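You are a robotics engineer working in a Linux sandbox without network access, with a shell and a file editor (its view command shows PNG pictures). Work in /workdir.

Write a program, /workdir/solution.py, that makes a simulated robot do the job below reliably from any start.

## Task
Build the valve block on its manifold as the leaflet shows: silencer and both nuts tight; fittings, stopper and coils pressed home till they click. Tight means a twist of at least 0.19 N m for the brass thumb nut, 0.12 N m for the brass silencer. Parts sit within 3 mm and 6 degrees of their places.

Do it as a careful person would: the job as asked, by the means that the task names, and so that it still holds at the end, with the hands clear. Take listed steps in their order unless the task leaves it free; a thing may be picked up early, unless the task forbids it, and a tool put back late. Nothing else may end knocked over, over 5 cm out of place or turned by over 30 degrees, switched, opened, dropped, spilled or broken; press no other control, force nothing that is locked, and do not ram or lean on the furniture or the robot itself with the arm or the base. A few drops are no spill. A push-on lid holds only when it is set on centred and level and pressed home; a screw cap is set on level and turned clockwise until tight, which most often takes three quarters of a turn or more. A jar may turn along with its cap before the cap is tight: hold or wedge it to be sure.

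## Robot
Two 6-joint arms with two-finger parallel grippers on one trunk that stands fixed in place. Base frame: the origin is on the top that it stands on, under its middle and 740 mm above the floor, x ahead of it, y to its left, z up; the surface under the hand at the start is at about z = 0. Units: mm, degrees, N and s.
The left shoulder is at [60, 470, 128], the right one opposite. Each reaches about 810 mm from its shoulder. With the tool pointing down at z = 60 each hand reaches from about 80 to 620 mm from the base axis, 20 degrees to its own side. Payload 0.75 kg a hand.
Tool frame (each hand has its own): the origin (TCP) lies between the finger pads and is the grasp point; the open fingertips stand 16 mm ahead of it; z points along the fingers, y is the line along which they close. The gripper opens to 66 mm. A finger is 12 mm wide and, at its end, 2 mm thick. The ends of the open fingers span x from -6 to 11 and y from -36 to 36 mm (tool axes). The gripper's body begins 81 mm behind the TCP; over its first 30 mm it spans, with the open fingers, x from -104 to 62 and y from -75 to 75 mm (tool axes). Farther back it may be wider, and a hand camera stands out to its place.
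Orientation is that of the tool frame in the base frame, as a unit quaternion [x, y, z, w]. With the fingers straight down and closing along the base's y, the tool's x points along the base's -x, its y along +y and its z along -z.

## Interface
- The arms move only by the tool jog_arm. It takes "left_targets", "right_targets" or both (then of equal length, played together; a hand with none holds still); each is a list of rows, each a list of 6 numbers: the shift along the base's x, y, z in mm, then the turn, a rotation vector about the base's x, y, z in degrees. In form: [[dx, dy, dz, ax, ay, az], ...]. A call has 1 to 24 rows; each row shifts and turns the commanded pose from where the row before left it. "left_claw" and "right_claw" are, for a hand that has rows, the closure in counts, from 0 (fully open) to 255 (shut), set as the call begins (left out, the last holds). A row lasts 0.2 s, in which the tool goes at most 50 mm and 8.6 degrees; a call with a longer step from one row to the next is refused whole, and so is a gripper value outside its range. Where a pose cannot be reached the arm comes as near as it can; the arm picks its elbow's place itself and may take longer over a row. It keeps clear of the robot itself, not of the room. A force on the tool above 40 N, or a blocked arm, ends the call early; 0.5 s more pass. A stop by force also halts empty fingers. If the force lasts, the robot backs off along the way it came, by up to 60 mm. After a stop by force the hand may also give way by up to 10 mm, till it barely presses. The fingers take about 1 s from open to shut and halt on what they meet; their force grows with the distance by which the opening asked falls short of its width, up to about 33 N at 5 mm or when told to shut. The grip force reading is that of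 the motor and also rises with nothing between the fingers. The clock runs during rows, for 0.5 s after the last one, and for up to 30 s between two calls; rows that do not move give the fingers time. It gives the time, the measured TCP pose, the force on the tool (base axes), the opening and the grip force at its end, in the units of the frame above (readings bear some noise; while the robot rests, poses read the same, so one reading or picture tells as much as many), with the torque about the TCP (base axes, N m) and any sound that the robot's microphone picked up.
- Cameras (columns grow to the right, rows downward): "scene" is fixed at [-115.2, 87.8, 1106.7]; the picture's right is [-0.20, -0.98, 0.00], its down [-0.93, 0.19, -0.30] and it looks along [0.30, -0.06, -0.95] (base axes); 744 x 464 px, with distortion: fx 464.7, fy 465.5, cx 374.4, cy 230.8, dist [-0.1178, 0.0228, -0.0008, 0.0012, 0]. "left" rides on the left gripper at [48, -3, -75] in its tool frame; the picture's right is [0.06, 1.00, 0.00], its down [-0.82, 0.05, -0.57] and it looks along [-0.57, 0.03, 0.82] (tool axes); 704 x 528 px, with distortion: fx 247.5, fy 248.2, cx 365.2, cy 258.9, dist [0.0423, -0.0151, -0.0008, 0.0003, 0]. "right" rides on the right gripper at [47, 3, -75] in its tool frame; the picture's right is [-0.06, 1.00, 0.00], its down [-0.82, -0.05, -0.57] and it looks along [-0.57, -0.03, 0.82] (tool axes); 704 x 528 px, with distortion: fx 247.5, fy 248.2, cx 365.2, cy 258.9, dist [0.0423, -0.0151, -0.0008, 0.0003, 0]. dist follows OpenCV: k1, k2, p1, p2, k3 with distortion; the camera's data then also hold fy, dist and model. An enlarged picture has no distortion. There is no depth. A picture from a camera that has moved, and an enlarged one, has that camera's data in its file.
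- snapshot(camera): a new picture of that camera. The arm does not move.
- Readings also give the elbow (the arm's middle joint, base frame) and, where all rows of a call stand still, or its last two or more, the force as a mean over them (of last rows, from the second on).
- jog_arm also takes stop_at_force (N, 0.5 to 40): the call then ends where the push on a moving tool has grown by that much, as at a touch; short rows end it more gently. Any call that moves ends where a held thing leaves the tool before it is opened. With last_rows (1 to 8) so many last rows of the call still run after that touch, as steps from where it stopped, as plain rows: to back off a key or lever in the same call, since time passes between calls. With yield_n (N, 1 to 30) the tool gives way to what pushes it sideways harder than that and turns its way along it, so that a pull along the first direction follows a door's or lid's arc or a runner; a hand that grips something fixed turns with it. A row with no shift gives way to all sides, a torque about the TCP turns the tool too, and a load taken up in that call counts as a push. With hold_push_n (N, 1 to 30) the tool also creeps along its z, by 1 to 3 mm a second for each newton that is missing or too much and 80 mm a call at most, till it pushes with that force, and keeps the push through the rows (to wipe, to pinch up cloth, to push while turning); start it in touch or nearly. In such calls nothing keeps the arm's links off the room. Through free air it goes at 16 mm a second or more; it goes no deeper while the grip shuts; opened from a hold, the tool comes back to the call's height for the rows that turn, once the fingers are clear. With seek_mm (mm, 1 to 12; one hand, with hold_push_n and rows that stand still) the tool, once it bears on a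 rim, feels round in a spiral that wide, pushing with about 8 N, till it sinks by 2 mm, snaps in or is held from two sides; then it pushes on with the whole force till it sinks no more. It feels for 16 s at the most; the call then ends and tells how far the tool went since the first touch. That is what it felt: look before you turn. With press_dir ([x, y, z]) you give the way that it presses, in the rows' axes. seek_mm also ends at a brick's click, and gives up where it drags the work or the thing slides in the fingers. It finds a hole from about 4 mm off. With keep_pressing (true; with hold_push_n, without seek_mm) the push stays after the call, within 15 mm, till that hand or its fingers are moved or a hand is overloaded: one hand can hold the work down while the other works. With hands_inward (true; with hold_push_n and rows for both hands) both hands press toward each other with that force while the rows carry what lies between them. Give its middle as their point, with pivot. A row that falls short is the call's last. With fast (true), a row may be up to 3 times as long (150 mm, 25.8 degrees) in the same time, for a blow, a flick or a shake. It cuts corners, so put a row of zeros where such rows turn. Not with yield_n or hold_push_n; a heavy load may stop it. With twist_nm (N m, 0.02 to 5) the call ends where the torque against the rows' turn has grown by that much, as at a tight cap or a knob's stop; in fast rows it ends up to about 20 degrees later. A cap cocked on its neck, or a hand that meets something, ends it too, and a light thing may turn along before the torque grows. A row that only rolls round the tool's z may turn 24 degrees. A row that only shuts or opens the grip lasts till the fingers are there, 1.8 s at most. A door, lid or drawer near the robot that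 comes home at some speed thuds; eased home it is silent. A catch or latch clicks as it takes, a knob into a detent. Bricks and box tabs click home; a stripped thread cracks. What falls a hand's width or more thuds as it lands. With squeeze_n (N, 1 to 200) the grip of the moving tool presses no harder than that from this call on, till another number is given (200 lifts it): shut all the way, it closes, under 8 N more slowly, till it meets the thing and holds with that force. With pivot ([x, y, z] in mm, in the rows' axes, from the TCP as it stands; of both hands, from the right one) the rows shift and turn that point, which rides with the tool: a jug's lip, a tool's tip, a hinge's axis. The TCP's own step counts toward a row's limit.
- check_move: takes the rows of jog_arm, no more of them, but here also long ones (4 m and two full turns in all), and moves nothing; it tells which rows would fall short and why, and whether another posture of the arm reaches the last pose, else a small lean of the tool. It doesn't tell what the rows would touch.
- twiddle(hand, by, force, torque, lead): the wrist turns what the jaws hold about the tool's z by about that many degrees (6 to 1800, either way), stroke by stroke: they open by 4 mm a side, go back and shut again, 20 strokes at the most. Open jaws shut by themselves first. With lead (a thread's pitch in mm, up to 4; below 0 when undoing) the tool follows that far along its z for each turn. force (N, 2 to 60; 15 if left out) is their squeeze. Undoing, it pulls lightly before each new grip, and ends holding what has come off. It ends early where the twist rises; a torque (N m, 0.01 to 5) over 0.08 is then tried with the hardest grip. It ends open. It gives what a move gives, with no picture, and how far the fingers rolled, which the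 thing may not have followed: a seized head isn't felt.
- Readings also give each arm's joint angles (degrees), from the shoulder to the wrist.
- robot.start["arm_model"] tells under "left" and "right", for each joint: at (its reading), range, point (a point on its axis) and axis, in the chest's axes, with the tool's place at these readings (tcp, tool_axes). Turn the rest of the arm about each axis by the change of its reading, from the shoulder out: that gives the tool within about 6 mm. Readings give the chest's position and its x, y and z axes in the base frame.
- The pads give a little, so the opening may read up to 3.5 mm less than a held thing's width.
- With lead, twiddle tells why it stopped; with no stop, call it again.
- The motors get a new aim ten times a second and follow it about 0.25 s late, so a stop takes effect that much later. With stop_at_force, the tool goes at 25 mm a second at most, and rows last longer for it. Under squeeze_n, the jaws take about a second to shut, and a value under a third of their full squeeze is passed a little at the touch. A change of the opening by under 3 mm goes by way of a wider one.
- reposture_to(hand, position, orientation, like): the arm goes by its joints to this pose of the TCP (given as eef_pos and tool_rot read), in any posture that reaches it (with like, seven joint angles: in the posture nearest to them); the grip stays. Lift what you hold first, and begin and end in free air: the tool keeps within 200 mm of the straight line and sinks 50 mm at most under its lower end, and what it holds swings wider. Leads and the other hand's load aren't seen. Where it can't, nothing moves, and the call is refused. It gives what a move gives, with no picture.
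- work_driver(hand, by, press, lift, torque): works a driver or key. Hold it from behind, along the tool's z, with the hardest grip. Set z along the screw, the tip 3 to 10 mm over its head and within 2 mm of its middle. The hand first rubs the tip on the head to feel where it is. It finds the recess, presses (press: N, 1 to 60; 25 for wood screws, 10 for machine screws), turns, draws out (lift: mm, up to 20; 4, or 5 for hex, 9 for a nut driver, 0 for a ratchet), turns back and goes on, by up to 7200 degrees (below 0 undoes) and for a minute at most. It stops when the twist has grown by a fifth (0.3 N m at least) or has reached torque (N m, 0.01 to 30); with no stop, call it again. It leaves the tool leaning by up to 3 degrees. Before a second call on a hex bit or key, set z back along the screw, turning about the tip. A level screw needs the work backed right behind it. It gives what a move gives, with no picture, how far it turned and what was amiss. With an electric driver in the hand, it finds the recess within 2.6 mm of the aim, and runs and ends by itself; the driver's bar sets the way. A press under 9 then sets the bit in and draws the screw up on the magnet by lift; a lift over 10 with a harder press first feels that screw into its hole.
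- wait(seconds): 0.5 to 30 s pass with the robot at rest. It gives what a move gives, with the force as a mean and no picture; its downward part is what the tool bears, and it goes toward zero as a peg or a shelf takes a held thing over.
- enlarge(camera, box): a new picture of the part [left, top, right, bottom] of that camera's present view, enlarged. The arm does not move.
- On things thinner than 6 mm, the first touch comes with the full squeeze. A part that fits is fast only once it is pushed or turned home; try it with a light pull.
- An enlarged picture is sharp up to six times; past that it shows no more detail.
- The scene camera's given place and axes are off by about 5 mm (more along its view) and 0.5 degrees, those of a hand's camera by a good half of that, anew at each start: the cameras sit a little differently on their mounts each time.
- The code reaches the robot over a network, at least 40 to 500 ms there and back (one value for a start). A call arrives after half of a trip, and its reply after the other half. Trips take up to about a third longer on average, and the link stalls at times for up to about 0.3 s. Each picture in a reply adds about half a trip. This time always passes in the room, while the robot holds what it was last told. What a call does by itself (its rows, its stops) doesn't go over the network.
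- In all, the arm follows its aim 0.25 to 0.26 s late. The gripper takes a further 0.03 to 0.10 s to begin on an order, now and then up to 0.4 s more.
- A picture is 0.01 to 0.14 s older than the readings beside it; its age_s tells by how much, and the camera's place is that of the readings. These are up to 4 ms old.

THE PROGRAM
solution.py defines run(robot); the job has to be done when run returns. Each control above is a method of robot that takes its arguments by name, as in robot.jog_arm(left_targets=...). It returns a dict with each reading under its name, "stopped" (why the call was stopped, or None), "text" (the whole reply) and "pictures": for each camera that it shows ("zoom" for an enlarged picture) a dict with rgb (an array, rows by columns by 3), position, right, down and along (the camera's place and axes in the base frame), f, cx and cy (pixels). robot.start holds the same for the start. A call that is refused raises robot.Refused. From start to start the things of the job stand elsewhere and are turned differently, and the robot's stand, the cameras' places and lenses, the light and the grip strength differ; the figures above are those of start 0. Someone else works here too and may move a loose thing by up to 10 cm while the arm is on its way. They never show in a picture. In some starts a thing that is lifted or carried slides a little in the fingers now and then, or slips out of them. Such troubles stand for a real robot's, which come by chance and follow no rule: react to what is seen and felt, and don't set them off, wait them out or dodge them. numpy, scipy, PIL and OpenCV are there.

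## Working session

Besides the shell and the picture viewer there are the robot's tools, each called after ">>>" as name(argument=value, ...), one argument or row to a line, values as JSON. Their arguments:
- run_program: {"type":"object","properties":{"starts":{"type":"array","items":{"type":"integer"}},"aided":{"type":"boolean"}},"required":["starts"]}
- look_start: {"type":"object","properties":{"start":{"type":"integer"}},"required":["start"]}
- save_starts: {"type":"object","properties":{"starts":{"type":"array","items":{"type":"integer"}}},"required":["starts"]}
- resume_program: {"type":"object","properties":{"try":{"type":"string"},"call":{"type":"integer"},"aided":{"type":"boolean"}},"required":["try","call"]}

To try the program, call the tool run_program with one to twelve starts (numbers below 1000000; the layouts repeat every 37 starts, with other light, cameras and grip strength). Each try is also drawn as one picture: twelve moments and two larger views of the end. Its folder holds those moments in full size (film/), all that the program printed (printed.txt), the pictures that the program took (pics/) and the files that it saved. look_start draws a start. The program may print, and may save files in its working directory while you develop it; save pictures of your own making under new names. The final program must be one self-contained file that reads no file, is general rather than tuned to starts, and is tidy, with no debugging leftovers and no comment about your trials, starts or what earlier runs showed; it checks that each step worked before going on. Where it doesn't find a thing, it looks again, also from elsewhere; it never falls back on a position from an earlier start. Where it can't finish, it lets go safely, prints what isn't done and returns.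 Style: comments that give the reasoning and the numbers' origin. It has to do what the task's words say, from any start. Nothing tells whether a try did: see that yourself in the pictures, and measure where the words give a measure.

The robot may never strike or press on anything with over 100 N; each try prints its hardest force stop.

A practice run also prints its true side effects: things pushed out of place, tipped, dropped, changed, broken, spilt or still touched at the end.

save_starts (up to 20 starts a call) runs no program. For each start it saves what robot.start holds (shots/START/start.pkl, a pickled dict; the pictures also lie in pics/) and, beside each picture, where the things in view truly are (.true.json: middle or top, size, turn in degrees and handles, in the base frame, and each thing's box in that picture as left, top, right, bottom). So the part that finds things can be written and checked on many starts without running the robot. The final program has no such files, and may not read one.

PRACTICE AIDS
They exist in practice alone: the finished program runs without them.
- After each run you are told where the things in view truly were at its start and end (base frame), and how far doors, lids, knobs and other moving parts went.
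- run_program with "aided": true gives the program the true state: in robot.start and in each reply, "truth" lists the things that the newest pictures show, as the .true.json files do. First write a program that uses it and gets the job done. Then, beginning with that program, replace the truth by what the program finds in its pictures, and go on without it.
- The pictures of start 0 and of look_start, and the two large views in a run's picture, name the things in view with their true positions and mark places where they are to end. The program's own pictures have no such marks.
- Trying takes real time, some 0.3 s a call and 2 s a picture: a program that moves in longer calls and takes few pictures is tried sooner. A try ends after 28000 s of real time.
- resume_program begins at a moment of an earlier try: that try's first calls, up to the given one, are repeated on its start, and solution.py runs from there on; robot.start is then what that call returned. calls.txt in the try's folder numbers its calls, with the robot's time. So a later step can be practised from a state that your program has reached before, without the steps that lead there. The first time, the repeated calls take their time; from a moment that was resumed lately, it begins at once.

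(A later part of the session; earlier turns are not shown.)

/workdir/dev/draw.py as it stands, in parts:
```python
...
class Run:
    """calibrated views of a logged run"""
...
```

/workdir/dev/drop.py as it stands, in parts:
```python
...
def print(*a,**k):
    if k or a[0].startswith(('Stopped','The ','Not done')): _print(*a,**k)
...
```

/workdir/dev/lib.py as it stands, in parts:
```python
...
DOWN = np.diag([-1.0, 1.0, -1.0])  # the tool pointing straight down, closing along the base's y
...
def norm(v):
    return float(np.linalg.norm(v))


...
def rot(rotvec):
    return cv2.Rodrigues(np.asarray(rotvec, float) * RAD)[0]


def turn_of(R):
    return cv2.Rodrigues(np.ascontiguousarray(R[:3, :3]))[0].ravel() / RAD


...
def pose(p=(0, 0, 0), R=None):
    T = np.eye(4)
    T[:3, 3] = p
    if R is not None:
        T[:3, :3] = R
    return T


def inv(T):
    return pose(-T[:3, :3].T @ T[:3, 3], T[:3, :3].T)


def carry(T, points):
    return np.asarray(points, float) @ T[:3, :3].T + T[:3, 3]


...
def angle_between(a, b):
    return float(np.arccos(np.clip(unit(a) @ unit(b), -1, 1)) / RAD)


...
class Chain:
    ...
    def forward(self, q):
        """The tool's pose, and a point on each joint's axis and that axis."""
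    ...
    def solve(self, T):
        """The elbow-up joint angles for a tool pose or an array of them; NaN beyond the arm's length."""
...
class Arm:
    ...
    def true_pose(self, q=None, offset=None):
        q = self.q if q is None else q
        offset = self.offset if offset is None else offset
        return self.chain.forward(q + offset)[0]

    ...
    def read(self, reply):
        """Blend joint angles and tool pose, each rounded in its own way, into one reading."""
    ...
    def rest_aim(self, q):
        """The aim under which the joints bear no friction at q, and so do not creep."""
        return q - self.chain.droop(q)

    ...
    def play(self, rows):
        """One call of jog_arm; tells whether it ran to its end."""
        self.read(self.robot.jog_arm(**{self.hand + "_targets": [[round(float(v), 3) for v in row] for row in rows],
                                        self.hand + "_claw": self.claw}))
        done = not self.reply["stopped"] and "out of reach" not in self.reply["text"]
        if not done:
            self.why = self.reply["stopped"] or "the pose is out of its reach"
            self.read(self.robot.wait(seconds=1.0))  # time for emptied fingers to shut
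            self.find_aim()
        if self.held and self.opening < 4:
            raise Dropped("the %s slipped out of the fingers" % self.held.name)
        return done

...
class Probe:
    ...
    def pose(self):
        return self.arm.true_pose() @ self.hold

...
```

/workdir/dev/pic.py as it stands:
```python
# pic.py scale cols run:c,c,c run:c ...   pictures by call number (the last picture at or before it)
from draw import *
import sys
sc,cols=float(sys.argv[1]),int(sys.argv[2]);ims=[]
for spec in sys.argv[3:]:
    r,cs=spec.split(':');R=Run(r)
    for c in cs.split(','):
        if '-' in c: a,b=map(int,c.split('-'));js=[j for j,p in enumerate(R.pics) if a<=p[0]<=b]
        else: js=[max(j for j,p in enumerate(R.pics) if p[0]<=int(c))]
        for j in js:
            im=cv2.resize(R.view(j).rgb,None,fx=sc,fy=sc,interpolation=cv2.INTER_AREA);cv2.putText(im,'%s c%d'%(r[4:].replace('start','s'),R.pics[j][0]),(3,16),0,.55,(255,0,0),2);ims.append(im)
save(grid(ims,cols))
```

```bash
cd /workdir/dev && cat > tw4.py <<'E'
import sys,glob,re
for d in sorted(glob.glob('/workdir/runs/%s*'%sys.argv[1])):
    print('##',d.split('/')[-1])
    for l in open(d+'/notes.txt'):
        if ' twists ' in l:
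            g=re.findall(r'\[([^\]]*)\]',l)
            print(l.split()[0],' | '.join(' '.join(x.split()) for x in g[2:])[-170:])
E
python3 tw4.py 029
```

```text
## 029_start1
c260 0.24 0.27 3. | 0.23 0.29 2. | 0.18 0.25 4. | 0.74 0.27 0.29 0.25
c939  1. | 0.14 0.21 2. | 0.16 0.23 5. | 0.19 0.27 7. | 0.16 0.22 6. | 0.18 0.22 5. | 0.18 0.26 5. | 0.17 0.25 7. | 0.17 0.23 6. | 0.39 0.21 0.23 0.27 0.22 0.22 0.26 0.25 0.23
c1130 0.16 0.22 6. | 0.15 0.2 5. | 0.12 0.16 4. | 0.16 0.2 5. | 0.14 0.18 6. | 0.13 0.18 6. | 0.13 0.18 6. | 0.14 0.26 6. | 0.44 0.22 0.2 0.16 0.2 0.18 0.18 0.18 0.26
## 029_start12
c277 0.21 0.24 2. | 0.23 0.27 5. | 0.21 0.25 4. | 0.73 0.24 0.27 0.25
c870 0.21 0.24 5. | 0.14 0.27 7. | 0.14 0.24 5. | 0.16 0.2 5. | 0.16 0.24 7. | 0.15 0.21 6. | 0.15 0.23 4. | 0.14 0.21 5. | 0.57 0.24 0.27 0.24 0.2 0.24 0.21 0.23 0.21
c1121 9 5. | 0.12 0.17 4. | 0.1 0.15 4. | 0.12 0.21 5. | 0.13 0.14 4. | 0.15 0.19 7. | 0.14 0.21 7. | 0.21 0.24 5. | 0.14 0.16 4. | 1.02 0.19 0.17 0.15 0.21 0.19 0.21 0.24 0.16
## 029_start22
c281 0.05 0.07 1. | 0.35 0.46 2. | 0.36 0.45 6. | 0.35 0.44 6. | 0.66 0.46 0.45 0.44
c794 0.34 0.43 4. | 0.3 0.46 7. | 0.31 0.47 5. | 0.2 0.43 0.46 0.47
c953 0.03 0.06 1. | 0.04 0.05 2. | 0.28 0.37 5. | 0.24 0.35 7. | 0.33 0.42 6. | 0.56 0.37 0.35 0.42
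## 029_start30
c263 0.26 0.34 2. | 0.35 0.43 4. | 0.34 0.4 3. | -0.39 0.34 0.43 0.4
c1109 0.06 0.09 1. | 0.34 0.39 4. | 0.3 0.4 5. | 0.27 0.37 5. | 0.45 0.39 0.4 0.37
c1252 0.28 0.35 5. | 0.24 0.33 5. | 0.27 0.41 5. | 0.54 0.35 0.33 0.41
## 029_start32
c264 0.27 0.33 4. | 0.16 0.2 7. | 0.18 0.21 5. | 0.04 0.33 0.2 0.21
c753 0.28 0.35 5. | 0.26 0.42 6. | 0.26 0.39 6. | 0.13 0.35 0.42 0.39
c940 0.01 0.03 1. | 0.01 0.03 1. | 0.01 0.04 1. | 0.02 0.03 1. | 0.01 0.04 1. | -0. 0.01 1. | 0.21 0.33 6. | 0.21 0.34 7. | 0.31 0.35 4. | 0.11 0.33 0.34 0.35
## 029_start33
c239 0.16 0.24 2. | 0.22 0.35 2. | 0.2 0.28 4. | 0.85 0.24 0.35 0.28
c766 0.2 0.29 4. | 0.2 0.28 7. | 0.21 0.32 6. | 0.82 0.29 0.28 0.32
c910 0.16 0.24 4. | 0.18 0.34 7. | 0.27 0.38 6. | 0.74 0.24 0.34 0.38
## 029_start34
c243 0.21 0.24 2. | 0.17 0.22 5. | 0.18 0.23 4. | 0.38 0.24 0.22 0.23
c856 0.22 0.34 4. | 0.18 0.3 5. | 0.19 0.33 6. | 0.05 0.34 0.3 0.33
c984 0.23 0.3 6. | 0.17 0.27 7. | 0.18 0.28 5. | 0.36 0.3 0.27 0.28
## 029_start35
c248 0.25 0.33 3. | 0.27 0.32 2. | 0.28 0.34 4. | 0.66 0.33 0.32 0.34
c907 0.21 0.31 5. | 0.22 0.32 5. | 0.22 0.31 5. | 1.4 0.31 0.32 0.31
c1046 0.18 0.28 4. | 0.22 0.32 7. | 0.28 0.35 4. | 0.44 0.28 0.32 0.35
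## 029_start36
c257 0.3 0.4 3. | 0.3 0.39 3. | 0.3 0.36 2. | 0.37 0.4 0.39 0.36
c886 0.28 0.43 5. | 0.26 0.39 5. | 0.27 0.36 7. | 0.55 0.43 0.39 0.36
c1035 0.04 0.05 1. | 0.05 0.08 1. | 0.3 0.39 5. | 0.38 0.4 6. | 0.34 0.46 4. | 0.63 0.39 0.4 0.46
## 029_start39
c239 0.32 0.4 4. | 0.32 0.4 4. | 0.33 0.41 2. | 1.14 0.4 0.4 0.41
c768 0.04 0.05 1. | 0.05 0.06 1. | 0.33 0.39 4. | 0.32 0.41 5. | 0.34 0.41 6. | 0.4 0.39 0.41 0.41
c910 0.05 0.06 2. | 0.3 0.39 5. | 0.38 0.44 7. | 0.28 0.39 7. | 0.34 0.39 0.44 0.39
## 029_start4
c266 0.22 0.31 2. | 0.22 0.26 2. | 0.21 0.27 2. | 0.47 0.31 0.26 0.27
c1029 5 1. | 0.16 0.25 7. | 0.17 0.21 6. | 0.2 0.26 4. | 0.23 0.31 6. | 0.18 0.25 4. | 0.18 0.25 5. | 0.17 0.28 5. | 0.18 0.28 5. | 0.47 0.25 0.21 0.26 0.31 0.25 0.25 0.28 0.28
c1215 0.19 0.28 6. | 0.14 0.21 6. | 0.14 0.21 6. | 0.12 0.19 6. | 0.15 0.24 6. | 0.15 0.21 5. | 0.16 0.27 4. | 0.14 0.25 5. | 0.51 0.28 0.21 0.21 0.19 0.24 0.21 0.27 0.25
## 029_start42
c276 0.22 0.26 3. | 0.21 0.28 3. | 0.19 0.27 4. | 0.43 0.26 0.28 0.27
c828 0.19 0.31 5. | 0.17 0.3 7. | 0.18 0.29 4. | 0.08 0.31 0.3 0.29
```

```bash
cd /workdir/dev && cat calls.py | head -30; python3 calls.py 029_start12 1140 1157 | cut -c1-190; python3 calls.py 029_start35 822 850 | cut -c1-190
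```

```text
# calls.py run a b: pose, twist and stops of calls
from draw import *
import sys
R=Run(sys.argv[1])
for i in range(int(sys.argv[2]),int(sys.argv[3])+1):
    n,k,r=R.log[i]
    if 'left_opening' not in r: print(i,n);continue
    h='left' if any(x.startswith('left') for x in k) else 'right' if any(x.startswith('right') for x in k) else h
    a=R.A[h];a.read(r);T=a.true_pose();rows=np.array(k.get(h+'_targets',[[0]*6]))
    print(i,n[:4],h[0],len(rows),rows.sum(0).round(1),'claw',k.get(h+'_claw'),'o',a.opening,carry(inv(R.M),T[:3,3]).round(1),'q5 %.0f'%a.q[5],'F',a.force,'tw %.2f'%-(a.torque@T[:3,2]),r.get('heard',''),(r['stopped'] or '')[:60])
1140 check_move
1141 check_move
1142 jog_ r 19 [169.  190.3  68.9  -3.4  -4.7  88.3] claw 255 o 20.7 [ 16.8  63.2 102.9] q5 -97 F [ -5.4 -15.2  -3.6] tw -0.13  
1143 enlarge
1144 jog_ r 5 [  2.   -0.5 -17.    0.9   1.4   0.2] claw 255 o 20.7 [18.6 63.7 79.3] q5 -98 F [ 4.5 14.2  1.3] tw -0.08  
1145 jog_ r 7 [-0.  -0.4 -3.  -0.6  0.2  0.2] claw 255 o 20.7 [18.  61.5 77.8] q5 -98 F [-3.8 -6.5 -2.4] tw -0.04  
1146 jog_ r 7 [-0.  -0.1 -1.4 -0.  -0.  -0.1] claw 255 o 20.7 [18.4 62.8 75. ] q5 -98 F [ 6.  12.9  2.7] tw 0.03  
1147 jog_ r 7 [-0.1 -0.1 -2.9 -0.1  0.   0.3] claw 255 o 20.7 [18.4 62.4 75.1] q5 -99 F [2.6 5.4 0.5] tw -0.02  
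1148 jog_ r 4 [ 0.2  0.4 -3.5 -0.2  0.1  0.2] claw 255 o 20.7 [18.7 63.  74.6] q5 -99 F [ 4.5 10.9  5. ] tw -0.07  
1149 jog_ r 2 [ -0.4  -1.9 -11.1  -1.2   0.4  -0. ] claw 255 o 20.7 [18.7 62.7 74.4] q5 -99 F [2.5 4.7 8.1] tw -0.01  
1150 jog_ r 5 [ 0.7  2.3  4.9  2.1 -0.8  0.1] claw 255 o 20.7 [18.5 63.2 74.7] q5 -99 F [3.1 8.2 8.9] tw -0.04  
1151 enlarge
1152 jog_ r 2 [-0.2 -1.  -4.  -0.6  0.3  0.2] claw 255 o 20.7 [18.6 62.3 74.6] q5 -99 F [ -4.9 -12.5   3.2] tw -0.06  
1153 jog_ r 2 [-0.8 -2.2 -0.3 -0.5  0.1 -0. ] claw 255 o 20.7 [18.6 61.7 74.5] q5 -99 F [-4.  -7.2  3.8] tw -0.01  
1154 jog_ r 2 [-0.3 -1.8 -5.4 -0.8  0.3 -0. ] claw 255 o 20.7 [18.7 61.6 74.4] q5 -99 F [-1.3 -0.6  9.7] tw -0.04  
1155 jog_ r 2 [-0.3 -1.3 -5.4 -0.7  0.3 -0. ] claw 255 o 20.7 [18.7 61.4 74.2] q5 -99 F [ 2.3  6.6 14.1] tw -0.04  
1156 jog_ r 2 [ 1.6  4.9 24.8  3.  -1.1  0. ] claw 255 o 20.7 [19.  62.1 74.5] q5 -99 F [ 3.2 10.8  2.4] tw -0.01  
1157 jog_ r 1 [0. 0. 0. 0. 0. 0.] claw 147 o 27.7 [18.6 61.  74.8] q5 -99 F [-3.  -7.2 -2.1] tw -0.09 thud 
822 jog_ r 4 [ 2.6  3.7  5.6  2.8 -2.1  0.1] claw 124 o 33.4 [-11.4 100.9  67.9] q5 -41 F [ 4.6  6.9 -0.5] tw 0.01  
823 jog_ r 10 [  0.    0.    0.   -0.7 -12.8 121.3] claw 124 o 33.4 [-13.9 101.2  75.1] q5 -164 F [-3.1 -3.  -0.3] tw 0.08  
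824 jog_ r 1 [0. 0. 0. 0. 0. 0.] claw 255 o 24.6 [-11.5  99.7  75. ] q5 -164 F [-0.9 -0.8  2.1] tw 0.10  
825 jog_ r 3 [ 0.   0.   0.   0.   0.4 -4. ] claw 255 o 24.6 [-11.4  99.6  75. ] q5 -160 F [1.3 0.7 3.8] tw 0.10  
826 jog_ r 3 [ 0.   0.   0.   0.   0.4 -4. ] claw 255 o 24.6 [-11.4  99.6  75. ] q5 -157 F [2.6 3.4 5.5] tw 0.19  
827 jog_ r 3 [ 0.   0.   0.   0.   0.4 -4. ] claw 255 o 24.6 [-11.3  99.5  74.9] q5 -153 F [3.9 5.8 8.3] tw 0.12  
828 jog_ r 3 [ 0.   0.   0.   0.   0.4 -4. ] claw 255 o 24.7 [-11.3  99.4  74.9] q5 -149 F [3.4 4.3 7.1] tw 0.14  
829 jog_ r 3 [ 0.   0.   0.   0.   0.4 -4. ] claw 255 o 24.7 [-11.3  99.3  74.9] q5 -145 F [3.8 3.5 7.6] tw 0.15  
830 jog_ r 3 [ 0.   0.   0.   0.   0.4 -4. ] claw 255 o 24.7 [-11.2  99.2  74.6] q5 -141 F [ 1.6 -0.2  4.7] tw 0.18  
831 jog_ r 3 [ 0.   0.   0.   0.   0.4 -4. ] claw 255 o 24.7 [-11.3  99.1  74.6] q5 -137 F [4.4 5.9 7.5] tw 0.12  
832 jog_ r 3 [ 0.   0.   0.   0.   0.4 -4. ] claw 255 o 24.7 [-11.2  99.   74.6] q5 -133 F [3.  3.3 5.7] tw 0.13  
833 jog_ r 6 [  0.    0.    0.    0.5   9.4 -89.5] claw 255 o 24.6 [-13.   97.2  73.6] q5 -41 F [0.7 0.4 7.2] tw 0.10  
834 jog_ r 5 [  0.    0.    0.    0.1   2.5 -23.9] claw 255 o 24.4 [-14.2  97.7  73.6] q5 -16 F [ -8.8 -13.3   0.7] tw 0.11  
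835 jog_ r 1 [0. 0. 0. 0. 0. 0.] claw 124 o 34.5 [-14.2  97.6  73.6] q5 -16 F [-1.4 -0.9 -0.6] tw -0.06  
836 jog_ r 4 [ 1.5  2.1  3.3  0.7 -2.2  0.2] claw 124 o 34.5 [ -8.8 102.2  70.5] q5 -15 F [ 6.   7.1 -1.3] tw 0.08  
837 jog_ r 11 [  0.    0.    0.   -6.4 -17.1 144.9] claw 124 o 34.5 [-11.1 103.3  79.5] q5 -164 F [-2.5 -3.5  0.4] tw 0.08  
838 jog_ r 1 [0. 0. 0. 0. 0. 0.] claw 255 o 0.0 [-1.8 99.2 80.9] q5 -164 F [-2.8 -5.4  0.6] tw 0.04  
839 jog_ r 1 [0. 0. 0. 0. 0. 0.] claw 224 o 7.9 [ -4.6 101.4  81.2] q5 -164 F [-3.2 -3.1 -0.2] tw 0.00  
840 jog_ r 6 [ 7.9  1.1 58.2  0.7  2.6 -0.1] claw 224 o 7.9 [ -3.  106.8 135.5] q5 -163 F [-2.3 -1.  -0.3] tw -0.05  
841 jog_ r 1 [0. 0. 0. 0. 0. 0.] claw 0 o 66.1 [ -2.9 106.7 135.7] q5 -163 F [-7.4 -9.4 -3.2] tw 0.05  
842 enlarge
843 jog_ r 6 [ -7.4  -1.4 -54.7  -7.    1.2  -1.5] claw 0 o 66.1 [ -9.9 104.   78.7] q5 -160 F [4.9 7.5 1.2] tw -0.07  
844 enlarge
845 jog_ r 3 [ -2.4  -2.7 -18.6  -1.1  -0.5   0.1] claw 124 o 34.2 [-11.  100.1  58.5] q5 -160 F [-0.3 -1.2 -2.7] tw 0.05  
846 jog_ r 5 [-1.1 -0.6 -1.8  0.4 -1.1  0.3] claw 124 o 34.1 [-12. 100.  54.] q5 -160 F [ 8.6 12.5  2.8] tw 0.03  
847 jog_ r 5 [0. 0. 0. 0. 0. 0.] claw 124 o 34.1 [-12.2  99.9  54.1] q5 -161 F [ 0.1 -0.4 -4. ] tw 0.17  
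848 jog_ r 1 [0. 0. 0. 0. 0. 0.] claw 255 o 33.4 [-12.1 100.1  54.7] q5 -161 F [-1.  -1.7 -3.7] tw 0.32  
849 jog_ r 1 [0. 0. 0. 0. 0. 0.] claw 124 o 33.5 [-12.1 100.2  54.7] q5 -161 F [-0.3 -2.1 -1.1] tw -0.03  
850 jog_ r 6 [ 1.5 -0.9 36.8 -0.6  1.1  0.6] claw 124 o 33.5 [-13.   99.6  96.4] q5 -161 F [ -8.2 -10.9  -3.3] tw 0.01  
```

```bash
cd /workdir/dev && python3 pic.py 0.6 3 029_start12:1143,1151,1160 029_start35:842,844,852
```

```text
(no output)
```

View /tmp/m.png

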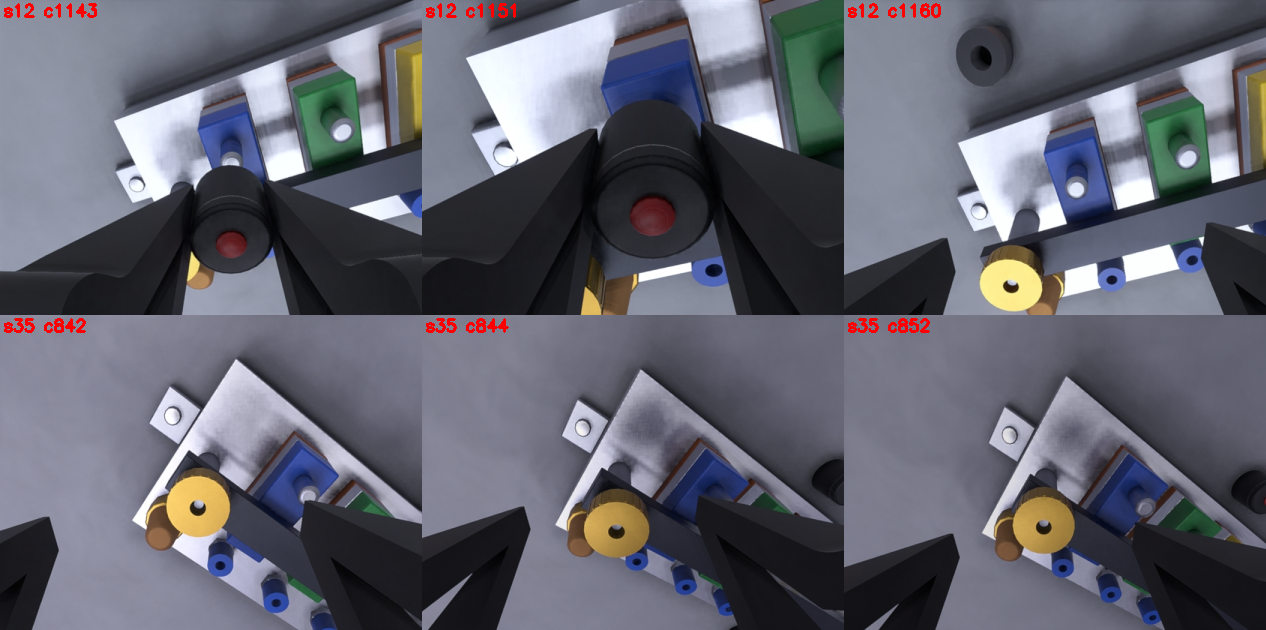

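```bash
cd /workdir/dev && cat > cmd.py <<'E'
# cmd.py run hand a b: the controller's command (sum of rows) against the readings, in joints
from draw import *
import sys
R=Run(sys.argv[1]);h=sys.argv[2];a=R.A[h];C=a.chain.first.copy()
for i,(n,k,r) in enumerate(R.log[:int(sys.argv[4])+1]):
    if n!='jog_arm' or h+'_targets' not in k: continue
    for row in k[h+'_targets']: C=pose(C[:3,3]+row[:3],rot(row[3:])@C[:3,:3])
    a.read(r)
    if r['stopped'] or 'out of reach' in r['text']: print(i,'RESET',r['stopped'],r['text'][-200:].replace('\n',' '));C=a.chain.forward(a.rest_aim(a.q))[0]
    if i>=int(sys.argv[3]): print(i,len(k[h+'_targets']),'o%.0f'%a.opening,carry(inv(R.M),a.true_pose()[:3,3]).round(1),'q',a.q.round(1),'cmd-rest',(a.chain.solve(C)-a.rest_aim(a.q)).round(1))
E
python3 cmd.py 029_start35 right 760 852 | cut -c1-170
```

```text
760 4 o34 [-14.1  96.9  63.4] q [ 56.1 -40.3  47.    1.9  83.8 -71. ] cmd-rest [ 0.2  0.3 -0.1 -1.  -1.2  0.1]
761 9 o34 [-14.8  97.8  71.3] q [  56.1  -40.1   45.3    2.3   85.7 -161.2] cmd-rest [-0.6  0.6  0.8  0.7 -2.2 -0.7]
762 1 o25 [-15.   98.4  71.3] q [  56.1  -40.1   45.3    2.4   85.6 -161.1] cmd-rest [-0.6  0.6  0.8  0.6 -2.1 -0.8]
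763 3 o25 [-15.1  98.5  71.3] q [  56.1  -40.1   45.2    2.4   85.7 -157.4] cmd-rest [-0.5  0.4  1.1  0.5 -2.3 -0.4]
764 3 o25 [-15.2  98.7  71.3] q [  56.1  -40.1   45.2    2.5   85.7 -153.3] cmd-rest [-0.5  0.4  1.2  0.4 -2.5 -0.5]
765 3 o25 [-15.3  98.8  71.3] q [  56.1  -40.1   45.2    2.5   85.7 -149.4] cmd-rest [-0.5  0.3  1.3  0.3 -2.6 -0.3]
766 3 o25 [-15.3  99.   71.4] q [  56.1  -40.1   45.2    2.5   85.6 -145.3] cmd-rest [-0.5  0.2  1.5  0.2 -2.6 -0.4]
767 3 o25 [-15.3  99.2  71.3] q [  56.1  -40.2   45.4    2.5   85.4 -141.7] cmd-rest [-0.5  0.3  1.4  0.1 -2.5 -0. ]
768 3 o25 [-15.3  99.4  71.3] q [  56.1  -40.2   45.4    2.6   85.3 -137.7] cmd-rest [-0.4  0.2  1.5 -0.  -2.6 -0. ]
769 3 o25 [-15.3  99.6  71.3] q [  56.2  -40.2   45.4    2.5   85.3 -133.5] cmd-rest [-0.4  0.2  1.6 -0.  -2.6 -0.2]
770 3 o25 [-15.6  99.6  71.1] q [  56.1  -40.3   45.6    2.6   85.1 -129.7] cmd-rest [-0.4  0.2  1.4 -0.2 -2.5  0.1]
771 6 o25 [-13.5 102.1  71. ] q [ 56.4 -40.7  46.3   1.9  83.4 -38.9] cmd-rest [ 0.1  1.2 -0.3 -1.5  0.3  0.3]
772 1 o34 [-13.5 102.   71. ] q [ 56.3 -40.7  46.3   1.9  83.4 -38.9] cmd-rest [ 0.1  1.2 -0.3 -1.5  0.2  0.3]
773 4 o34 [-13.3 101.2  63.9] q [ 56.3 -40.8  48.    1.8  81.7 -39. ] cmd-rest [ 0.1  0.2 -0.4 -1.2 -0.2  0.2]
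774 10 o34 [-14.2 100.7  72.4] q [  56.1  -40.8   46.4    2.6   83.8 -161.5] cmd-rest [-0.7  0.2  1.2  0.7 -2.4 -0.7]
775 1 o24 [-13.1  99.6  72.5] q [  56.   -40.9   46.4    2.5   83.9 -161.5] cmd-rest [-0.5  0.3  1.2  0.7 -2.4 -0.7]
776 3 o24 [-13.1  99.6  72.5] q [  56.   -40.9   46.4    2.5   83.8 -157.8] cmd-rest [-0.5  0.2  1.3  0.7 -2.5 -0.4]
777 3 o24 [-13.1  99.7  72.4] q [  56.   -40.9   46.4    2.4   83.8 -153.5] cmd-rest [-0.5  0.1  1.4  0.7 -2.7 -0.7]
778 3 o24 [-13.1  99.7  72.4] q [  56.   -40.9   46.4    2.4   83.8 -149.7] cmd-rest [-0.5  0.   1.6  0.7 -2.8 -0.5]
779 3 o24 [-13.1  99.6  72.4] q [  56.   -41.    46.6    2.4   83.6 -145.8] cmd-rest [-0.5  0.1  1.5  0.6 -2.7 -0.3]
780 3 o24 [-13.1  99.6  72.4] q [  56.   -41.    46.7    2.4   83.6 -141.6] cmd-rest [-0.5  0.1  1.6  0.6 -2.8 -0.4]
781 3 o24 [-13.1  99.7  72.4] q [  56.   -41.    46.7    2.4   83.5 -137.5] cmd-rest [-0.4  0.   1.6  0.5 -2.9 -0.6]
782 3 o24 [-13.1  99.7  72.3] q [  56.   -41.1   46.8    2.4   83.4 -133.8] cmd-rest [-0.4  0.   1.6  0.3 -2.9 -0.2]
783 3 o24 [-13.1  99.7  72.3] q [  56.   -41.2   47.     2.5   83.2 -129.8] cmd-rest [-0.3  0.1  1.5  0.2 -2.8 -0.1]
784 6 o24 [-13.4  99.8  71.9] q [ 56.2 -41.8  48.2   2.   82.  -39.4] cmd-rest [ 0.2  1.2 -0.6 -1.3 -0.5  0.5]
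785 6 o25 [-13.5 100.   71.7] q [ 56.5 -41.4  47.5   1.1  82.7  51. ] cmd-rest [-0.3  2.6 -3.1  0.1  2.2 -0.1]
786 6 o24 [-13.3 100.1  71.6] q [ 56.3 -40.6  46.1   1.7  84.1 140.7] cmd-rest [-0.9  1.3 -0.8  1.5 -0.2 -0.8]
787 3 o24 [-13.1 100.   71.6] q [ 56.2 -40.5  46.    2.   84.2 162.6] cmd-rest [-0.8  0.8  0.2  1.4 -1.2 -0.8]
788 1 o34 [-13.1 100.4  71.6] q [ 56.1 -40.5  46.    2.1  84.1 162.8] cmd-rest [-0.8  0.8  0.2  1.3 -1.1 -1. ]
789 4 o34 [-13.6  99.   74.3] q [ 56.1 -40.5  45.4   2.2  85.2 162.6] cmd-rest [-0.8  1.1 -0.   1.4 -1.4 -1. ]
790 19 o34 [-14.2 100.3  74.2] q [  55.8  -40.9   46.2    3.3   84.2 -161.9] cmd-rest [-0.6  0.6  0.9  0.6 -2.1 -0.8]
791 1 o25 [-13.5  99.1  74. ] q [  55.8  -40.8   46.     3.1   84.5 -161.9] cmd-rest [-0.5  0.5  1.   0.8 -2.5 -0.8]
792 6 o25 [-13.6 100.3  73.6] q [ 55.7 -42.2  48.6   3.4  81.5 -72.3] cmd-rest [ 0.2  0.5  0.9 -1.4 -2.1  0.5]
793 6 o24 [-12.6 100.3  73. ] q [ 56.5 -42.5  49.3   0.9  80.5  18.8] cmd-rest [-0.1  2.4 -2.8 -0.5  2.   0.3]
794 6 o24 [-12.6  99.1  72.8] q [ 56.5 -40.6  45.9   0.9  84.4 109. ] cmd-rest [-0.7  2.  -2.   1.4  0.8 -0.7]
795 4 o24 [-13.3  99.   72.8] q [ 56.1 -40.2  45.2   2.   85.3 162.2] cmd-rest [-0.8  0.9  0.1  1.6 -1.5 -0.7]
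796 1 o34 [-13.3  98.9  72.8] q [ 56.1 -40.2  45.2   2.   85.4 162.2] cmd-rest [-0.8  0.9  0.2  1.6 -1.6 -0.7]
797 4 o34 [-15.3  96.1  65.8] q [ 56.1 -39.2  44.7   2.1  86.7 162.3] cmd-rest [-0.8  0.6  0.   1.4 -1.5 -1.1]
798 19 o34 [-12.8  97.9  69.9] q [  55.6  -39.9   45.1    3.1   85.6 -162.4] cmd-rest [-0.4  0.3  1.3  0.7 -2.1 -0.7]
799 1 o25 [-14.1  98.9  69.7] q [  55.7  -39.9   45.1    3.3   85.5 -162.3] cmd-rest [-0.5  0.3  1.3  0.5 -2.1 -0.8]
800 6 o25 [-14.1 100.8  69.7] q [ 55.9 -41.2  47.6   3.2  82.4 -72.3] cmd-rest [ 0.1  0.2  1.3 -1.2 -1.7  0.1]
801 6 o24 [-12.  100.8  69. ] q [ 56.5 -41.5  48.2   1.   81.4  18.4] cmd-rest [ 0.   2.1 -2.2 -0.7  2.4  0.2]
802 6 o24 [-12.2  98.9  68.7] q [ 56.5 -39.9  45.4   0.7  84.9 108.7] cmd-rest [-0.7  2.  -2.   1.5  1.7 -0.9]
803 4 o24 [-13.5  98.6  69. ] q [ 56.2 -39.4  44.4   1.9  86.2 162. ] cmd-rest [-0.8  0.8  0.3  1.6 -1.  -0.9]
804 1 o33 [-13.5  98.5  69. ] q [ 56.2 -39.4  44.4   1.9  86.2 162. ] cmd-rest [-0.8  0.8  0.3  1.6 -1.  -0.9]
805 19 o33 [-14.   96.7  70.3] q [  55.7  -40.1   45.5    2.9   85.7 -162.2] cmd-rest [-0.5  0.5  0.9  0.9 -2.2 -0.8]
806 1 o25 [-15.4  98.1  70.4] q [  55.9  -40.    45.2    3.1   85.8 -162.2] cmd-rest [-0.6  0.4  1.2  0.7 -2.4 -0.8]
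807 6 o25 [-15.2 102.2  70.1] q [ 56.  -41.6  48.2   3.3  81.6 -72.2] cmd-rest [-0.1  0.6  0.7 -1.3 -0.8  0. ]
808 1 o34 [-15.2 102.2  70.1] q [ 56.  -41.6  48.2   3.3  81.6 -72.2] cmd-rest [-0.1  0.6  0.7 -1.3 -0.9  0. ]
809 4 o34 [-14.2  97.5  62.1] q [ 55.4 -42.8  52.    4.   78.3 -73.1] cmd-rest [ 0.1  0.1  0.1 -0.8 -1.1 -0. ]
810 9 o34 [-16.6  97.5  70.3] q [  55.   -41.    47.1    5.5   84.2 -163.9] cmd-rest [-0.7  0.6  0.9  0.7 -2.4 -0.6]
811 1 o25 [-15.9  97.   70.3] q [  55.   -41.    47.1    5.5   84.2 -163.8] cmd-rest [-0.6  0.6  0.9  0.7 -2.4 -0.6]
812 3 o25 [-16.   97.2  70.3] q [  55.   -41.    47.1    5.5   84.2 -159.7] cmd-rest [-0.6  0.4  1.2  0.7 -2.7 -0.8]
813 3 o25 [-16.2  97.5  70.2] q [  55.   -41.    47.1    5.5   84.1 -155.7] cmd-rest [-0.6  0.3  1.5  0.6 -3.  -0.9]
814 3 o25 [-16.2  97.7  70.3] q [  55.   -41.    47.1    5.6   84.1 -151.6] cmd-rest [-0.6  0.1  1.8  0.5 -3.3 -0.9]
815 3 o25 [-16.3  98.   70.3] q [  55.   -41.1   47.3    5.6   83.8 -147.8] cmd-rest [-0.6  0.1  1.9  0.5 -3.3 -0.8]
816 3 o25 [-16.4  98.2  70.3] q [  55.   -41.2   47.5    5.6   83.6 -143.9] cmd-rest [-0.6  0.   2.   0.4 -3.4 -0.6]
817 3 o25 [-16.7  98.4  70. ] q [  55.   -41.2   47.6    5.7   83.4 -139.8] cmd-rest [-0.6 -0.1  2.1  0.3 -3.5 -0.7]
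818 3 o25 [-16.8  98.6  70. ] q [  55.   -41.3   47.7    5.7   83.3 -135.8] cmd-rest [-0.6 -0.2  2.3  0.2 -3.7 -0.6]
819 3 o25 [-16.8  98.9  70. ] q [  55.   -41.7   48.4    5.8   82.5 -131.9] cmd-rest [-0.5  0.   1.8 -0.  -3.2 -0.5]
820 6 o25 [-13.6 103.3  69.4] q [ 56.  -43.2  51.2   3.2  77.8 -40.5] cmd-rest [ 0.   0.8  0.1 -1.5  0.2  0.3]
821 1 o33 [-13.6 103.3  69.4] q [ 56.  -43.2  51.2   3.2  77.8 -40.5] cmd-rest [ 0.   0.8  0.1 -1.5  0.2  0.3]
822 4 o33 [-11.4 100.9  67.9] q [ 55.7 -44.8  54.4   3.1  74.3 -40.5] cmd-rest [ 0.4  0.5 -0.6 -1.5 -0.4  0.2]
823 10 o33 [-13.9 101.2  75.1] q [  54.9  -42.2   48.4    5.9   81.5 -164.2] cmd-rest [-0.7  0.7  0.6  0.8 -2.1 -0.9]
824 1 o25 [-11.5  99.7  75. ] q [  54.6  -42.2   48.4    5.8   81.5 -164.1] cmd-rest [-0.4  0.7  0.7  0.9 -2.1 -1. ]
825 3 o25 [-11.4  99.6  75. ] q [  54.6  -42.2   48.4    5.8   81.5 -160.4] cmd-rest [-0.4  0.5  1.   0.9 -2.5 -0.8]
826 3 o25 [-11.4  99.6  75. ] q [  54.6  -42.2   48.4    5.8   81.5 -156.7] cmd-rest [-0.4  0.3  1.4  0.9 -2.9 -0.5]
827 3 o25 [-11.3  99.5  74.9] q [  54.6  -42.3   48.6    5.8   81.4 -152.7] cmd-rest [-0.4  0.1  1.6  0.9 -3.2 -0.5]
828 3 o25 [-11.3  99.4  74.9] q [  54.6  -42.3   48.6    5.8   81.4 -148.8] cmd-rest [-0.4 -0.   1.9  0.9 -3.6 -0.5]
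829 3 o25 [-11.3  99.3  74.9] q [  54.5  -42.5   49.     5.9   81.  -144.7] cmd-rest [-0.3 -0.   1.9  0.8 -3.6 -0.6]
830 3 o25 [-11.2  99.2  74.6] q [  54.5  -42.6   49.3    5.9   80.7 -140.6] cmd-rest [-0.3 -0.1  1.9  0.7 -3.6 -0.7]
831 3 o25 [-11.3  99.1  74.6] q [  54.5  -43.    49.9    5.9   80.1 -136.7] cmd-rest [-0.3  0.1  1.6  0.6 -3.4 -0.5]
832 3 o25 [-11.2  99.   74.6] q [  54.5  -43.    50.     5.9   80.  -132.7] cmd-rest [-0.2 -0.1  1.9  0.5 -3.6 -0.4]
833 6 o25 [-13.   97.2  73.6] q [ 55.6 -45.4  54.3   3.1  75.7 -40.6] cmd-rest [ 0.4  1.1 -0.5 -1.5 -1.8  0.3]
834 5 o24 [-14.2  97.7  73.6] q [ 56.2 -45.4  54.4   1.7  75.7 -16.4] cmd-rest [ 0.2  1.8 -1.8 -1.3 -0.3  0.7]
835 1 o34 [-14.2  97.6  73.6] q [ 56.2 -45.4  54.4   1.7  75.7 -16.4] cmd-rest [ 0.2  1.8 -1.9 -1.3 -0.3  0.7]
836 4 o34 [ -8.8 102.2  70.5] q [ 56.6 -45.4  55.2  -0.   72.7 -15. ] cmd-rest [ 0.4  0.9 -1.6 -1.2  0.7 -0.1]
837 11 o34 [-11.1 103.3  79.5] q [  55.4  -43.1   49.2    4.3   79.8 -163.8] cmd-rest [-0.6  0.6  1.   1.  -2.4 -1.1]
838 1 o0 [-1.8 99.2 80.9] q [  54.3  -42.9   48.6    4.2   80.  -163.6] cmd-rest [ 0.4  0.4  1.6  1.1 -2.6 -1.2]
839 1 o8 [ -4.6 101.4  81.2] q [  54.6  -42.9   48.5    4.4   80.  -163.7] cmd-rest [ 0.1  0.4  1.7  0.9 -2.6 -1.2]
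840 6 o8 [ -3.  106.8 135.5] q [  53.9  -39.6   32.3    6.8   94.4 -163.4] cmd-rest [-0.8 -0.3  2.3  1.  -3.  -1.3]
841 1 o66 [ -2.9 106.7 135.7] q [  53.9  -39.6   32.2    6.8   94.5 -163.4] cmd-rest [-0.8 -0.3  2.4  1.  -3.1 -1.2]
843 6 o66 [ -9.9 104.   78.7] q [  55.4  -35.8   36.1    3.8   92.8 -160.4] cmd-rest [-0.6 -0.   1.4  0.8 -2.3 -1.1]
845 3 o34 [-11.  100.1  58.5] q [  55.6  -36.2   40.6    3.    89.1 -160.4] cmd-rest [-0.3  0.1  0.8  0.6 -1.8 -1. ]
846 5 o34 [-12. 100.  54.] q [  56.   -36.8   42.6    2.    87.2 -160.3] cmd-rest [-0.4 -0.6  1.4  0.8 -2.1 -1.2]
847 5 o34 [-12.2  99.9  54.1] q [  56.   -36.8   42.6    2.1   87.2 -160.6] cmd-rest [-0.4 -0.5  1.4  0.7 -2.2 -0.8]
848 1 o33 [-12.1 100.1  54.7] q [  56.1  -36.8   42.5    2.1   87.3 -160.6] cmd-rest [-0.4 -0.5  1.5  0.8 -2.3 -0.9]
849 1 o34 [-12.1 100.2  54.7] q [  56.   -36.8   42.5    2.1   87.3 -160.8] cmd-rest [-0.4 -0.5  1.5  0.7 -2.2 -0.6]
850 6 o34 [-13.   99.6  96.4] q [  56.   -36.5   34.     2.5   96.4 -160.8] cmd-rest [-0.7  0.2  1.2  0.9 -2.4 -1.2]
851 1 o66 [-12.9  99.6  96.5] q [  55.9  -36.5   34.     2.5   96.4 -160.8] cmd-rest [-0.7  0.2  1.2  0.9 -2.4 -1.2]
```

```bash
cd /workdir/dev && cat > cmd2.py <<'E'
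# angle between the axis of my rolls and the summed command's z; initial tilt
from draw import *
import sys
for d in sorted(glob.glob('/workdir/runs/%s*'%sys.argv[1])):
  R=Run(d.split('/')[-1]);out=d.split('_')[-1]
  for h,a in R.A.items():
    C=a.chain.forward(a.rest_aim(a.chain.start))[0];out+=' | %s first %s rest %s z %.1f'%(h[0],turn_of(a.chain.first[:3,:3]@DOWN).round(1),turn_of(C[:3,:3]@DOWN).round(1),C[2,3]);angs=[];last=-99
    for i,(n,k,r) in enumerate(R.log):
        if n!='jog_arm' or h+'_targets' not in k: continue
        rows=np.array(k[h+'_targets'])
        if not rows[:,:3].any() and norm(rows[0,3:])>10:
            if i-last>60: angs.append(round(min(angle_between(rows[0,3:],C[:3,2]),angle_between(-rows[0,3:],C[:3,2])),1))
            last=i
        for row in rows: C=pose(C[:3,3]+row[:3],rot(row[3:])@C[:3,:3])
        if r['stopped'] or 'out of reach' in r['text']: angs.append('R')
    out+=' '+str(angs)
  print(out)
E
python3 cmd2.py 029
```

```text
start1 | l first [ 0.8  0.7 -0.2] rest [-0.2 -0.1 -0.2] z 302.0 [0.1, 0.9] | r first [0.  1.2 0. ] rest [ 0. -0.  0.] z 294.3 [0.3]
start12 | l first [ 1.   0.8 -0.2] rest [-0.1 -0.1 -0.2] z 292.1 [0.2, 0.5] | r first [-0.   1.1  0.1] rest [-0.  -0.1  0.1] z 284.1 [0.3]
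start22 | l first [ 0.7  0.7 -0.1] rest [-0.2 -0.1 -0.1] z 282.5 [0.1, 0.7] | r first [-1.   0.8  0.5] rest [ 0.2 -0.1  0.5] z 255.4 [0.0]
start30 | l first [ 1.   0.9 -0.3] rest [-0.1 -0.  -0.3] z 254.3 [0.1, 'R', 0.6] | r first [-0.9  0.8  0.4] rest [ 0.2 -0.1  0.4] z 254.8 [0.3]
start32 | l first [ 1.1  0.6 -0.2] rest [-0.1 -0.1 -0.2] z 303.3 [0.1, 0.8] | r first [-0.9  0.7  0.3] rest [ 0.1 -0.1  0.3] z 292.7 [0.3]
start33 | l first [ 0.9  0.7 -0.1] rest [-0.2 -0.1 -0.1] z 298.1 [0.3, 0.6] | r first [-1.1  0.8  0.5] rest [ 0.2 -0.1  0.5] z 255.5 [0.2]
start34 | l first [ 0.9  0.8 -0.3] rest [-0.1 -0.1 -0.3] z 254.4 [0.2, 0.8] | r first [-0.9  0.8  0.4] rest [ 0.2 -0.1  0.4] z 255.0 [0.3]
start35 | l first [ 1.   0.7 -0.2] rest [-0.  -0.2 -0.2] z 254.5 [0.2] | r first [-0.9  0.8  0.4] rest [ 0.2 -0.   0.4] z 292.0 [0.4]
start36 | l first [ 1.1  0.7 -0.4] rest [-0.1 -0.  -0.4] z 283.3 [0.2, 1.1] | r first [-0.9  0.8  0.4] rest [ 0.2 -0.1  0.4] z 276.4 [0.2]
start39 | l first [ 0.8  0.8 -0.1] rest [-0.  -0.3 -0.1] z 254.4 [0.2, 0.6] | r first [-1.   0.9  0.5] rest [ 0.2 -0.1  0.5] z 255.4 [0.1]
start4 | l first [ 0.9  0.8 -0.3] rest [-0.2 -0.1 -0.3] z 287.5 [0.2, 0.4] | r first [-1.   0.8  0.4] rest [ 0.1 -0.1  0.4] z 254.6 [0.1]
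start42 | l first [ 1.1  0.8 -0.3] rest [-0.1 -0.1 -0.3] z 254.8 [0.3] | r first [-0.9  0.8  0.4] rest [ 0.2 -0.1  0.4] z 254.5 [0.4]
```

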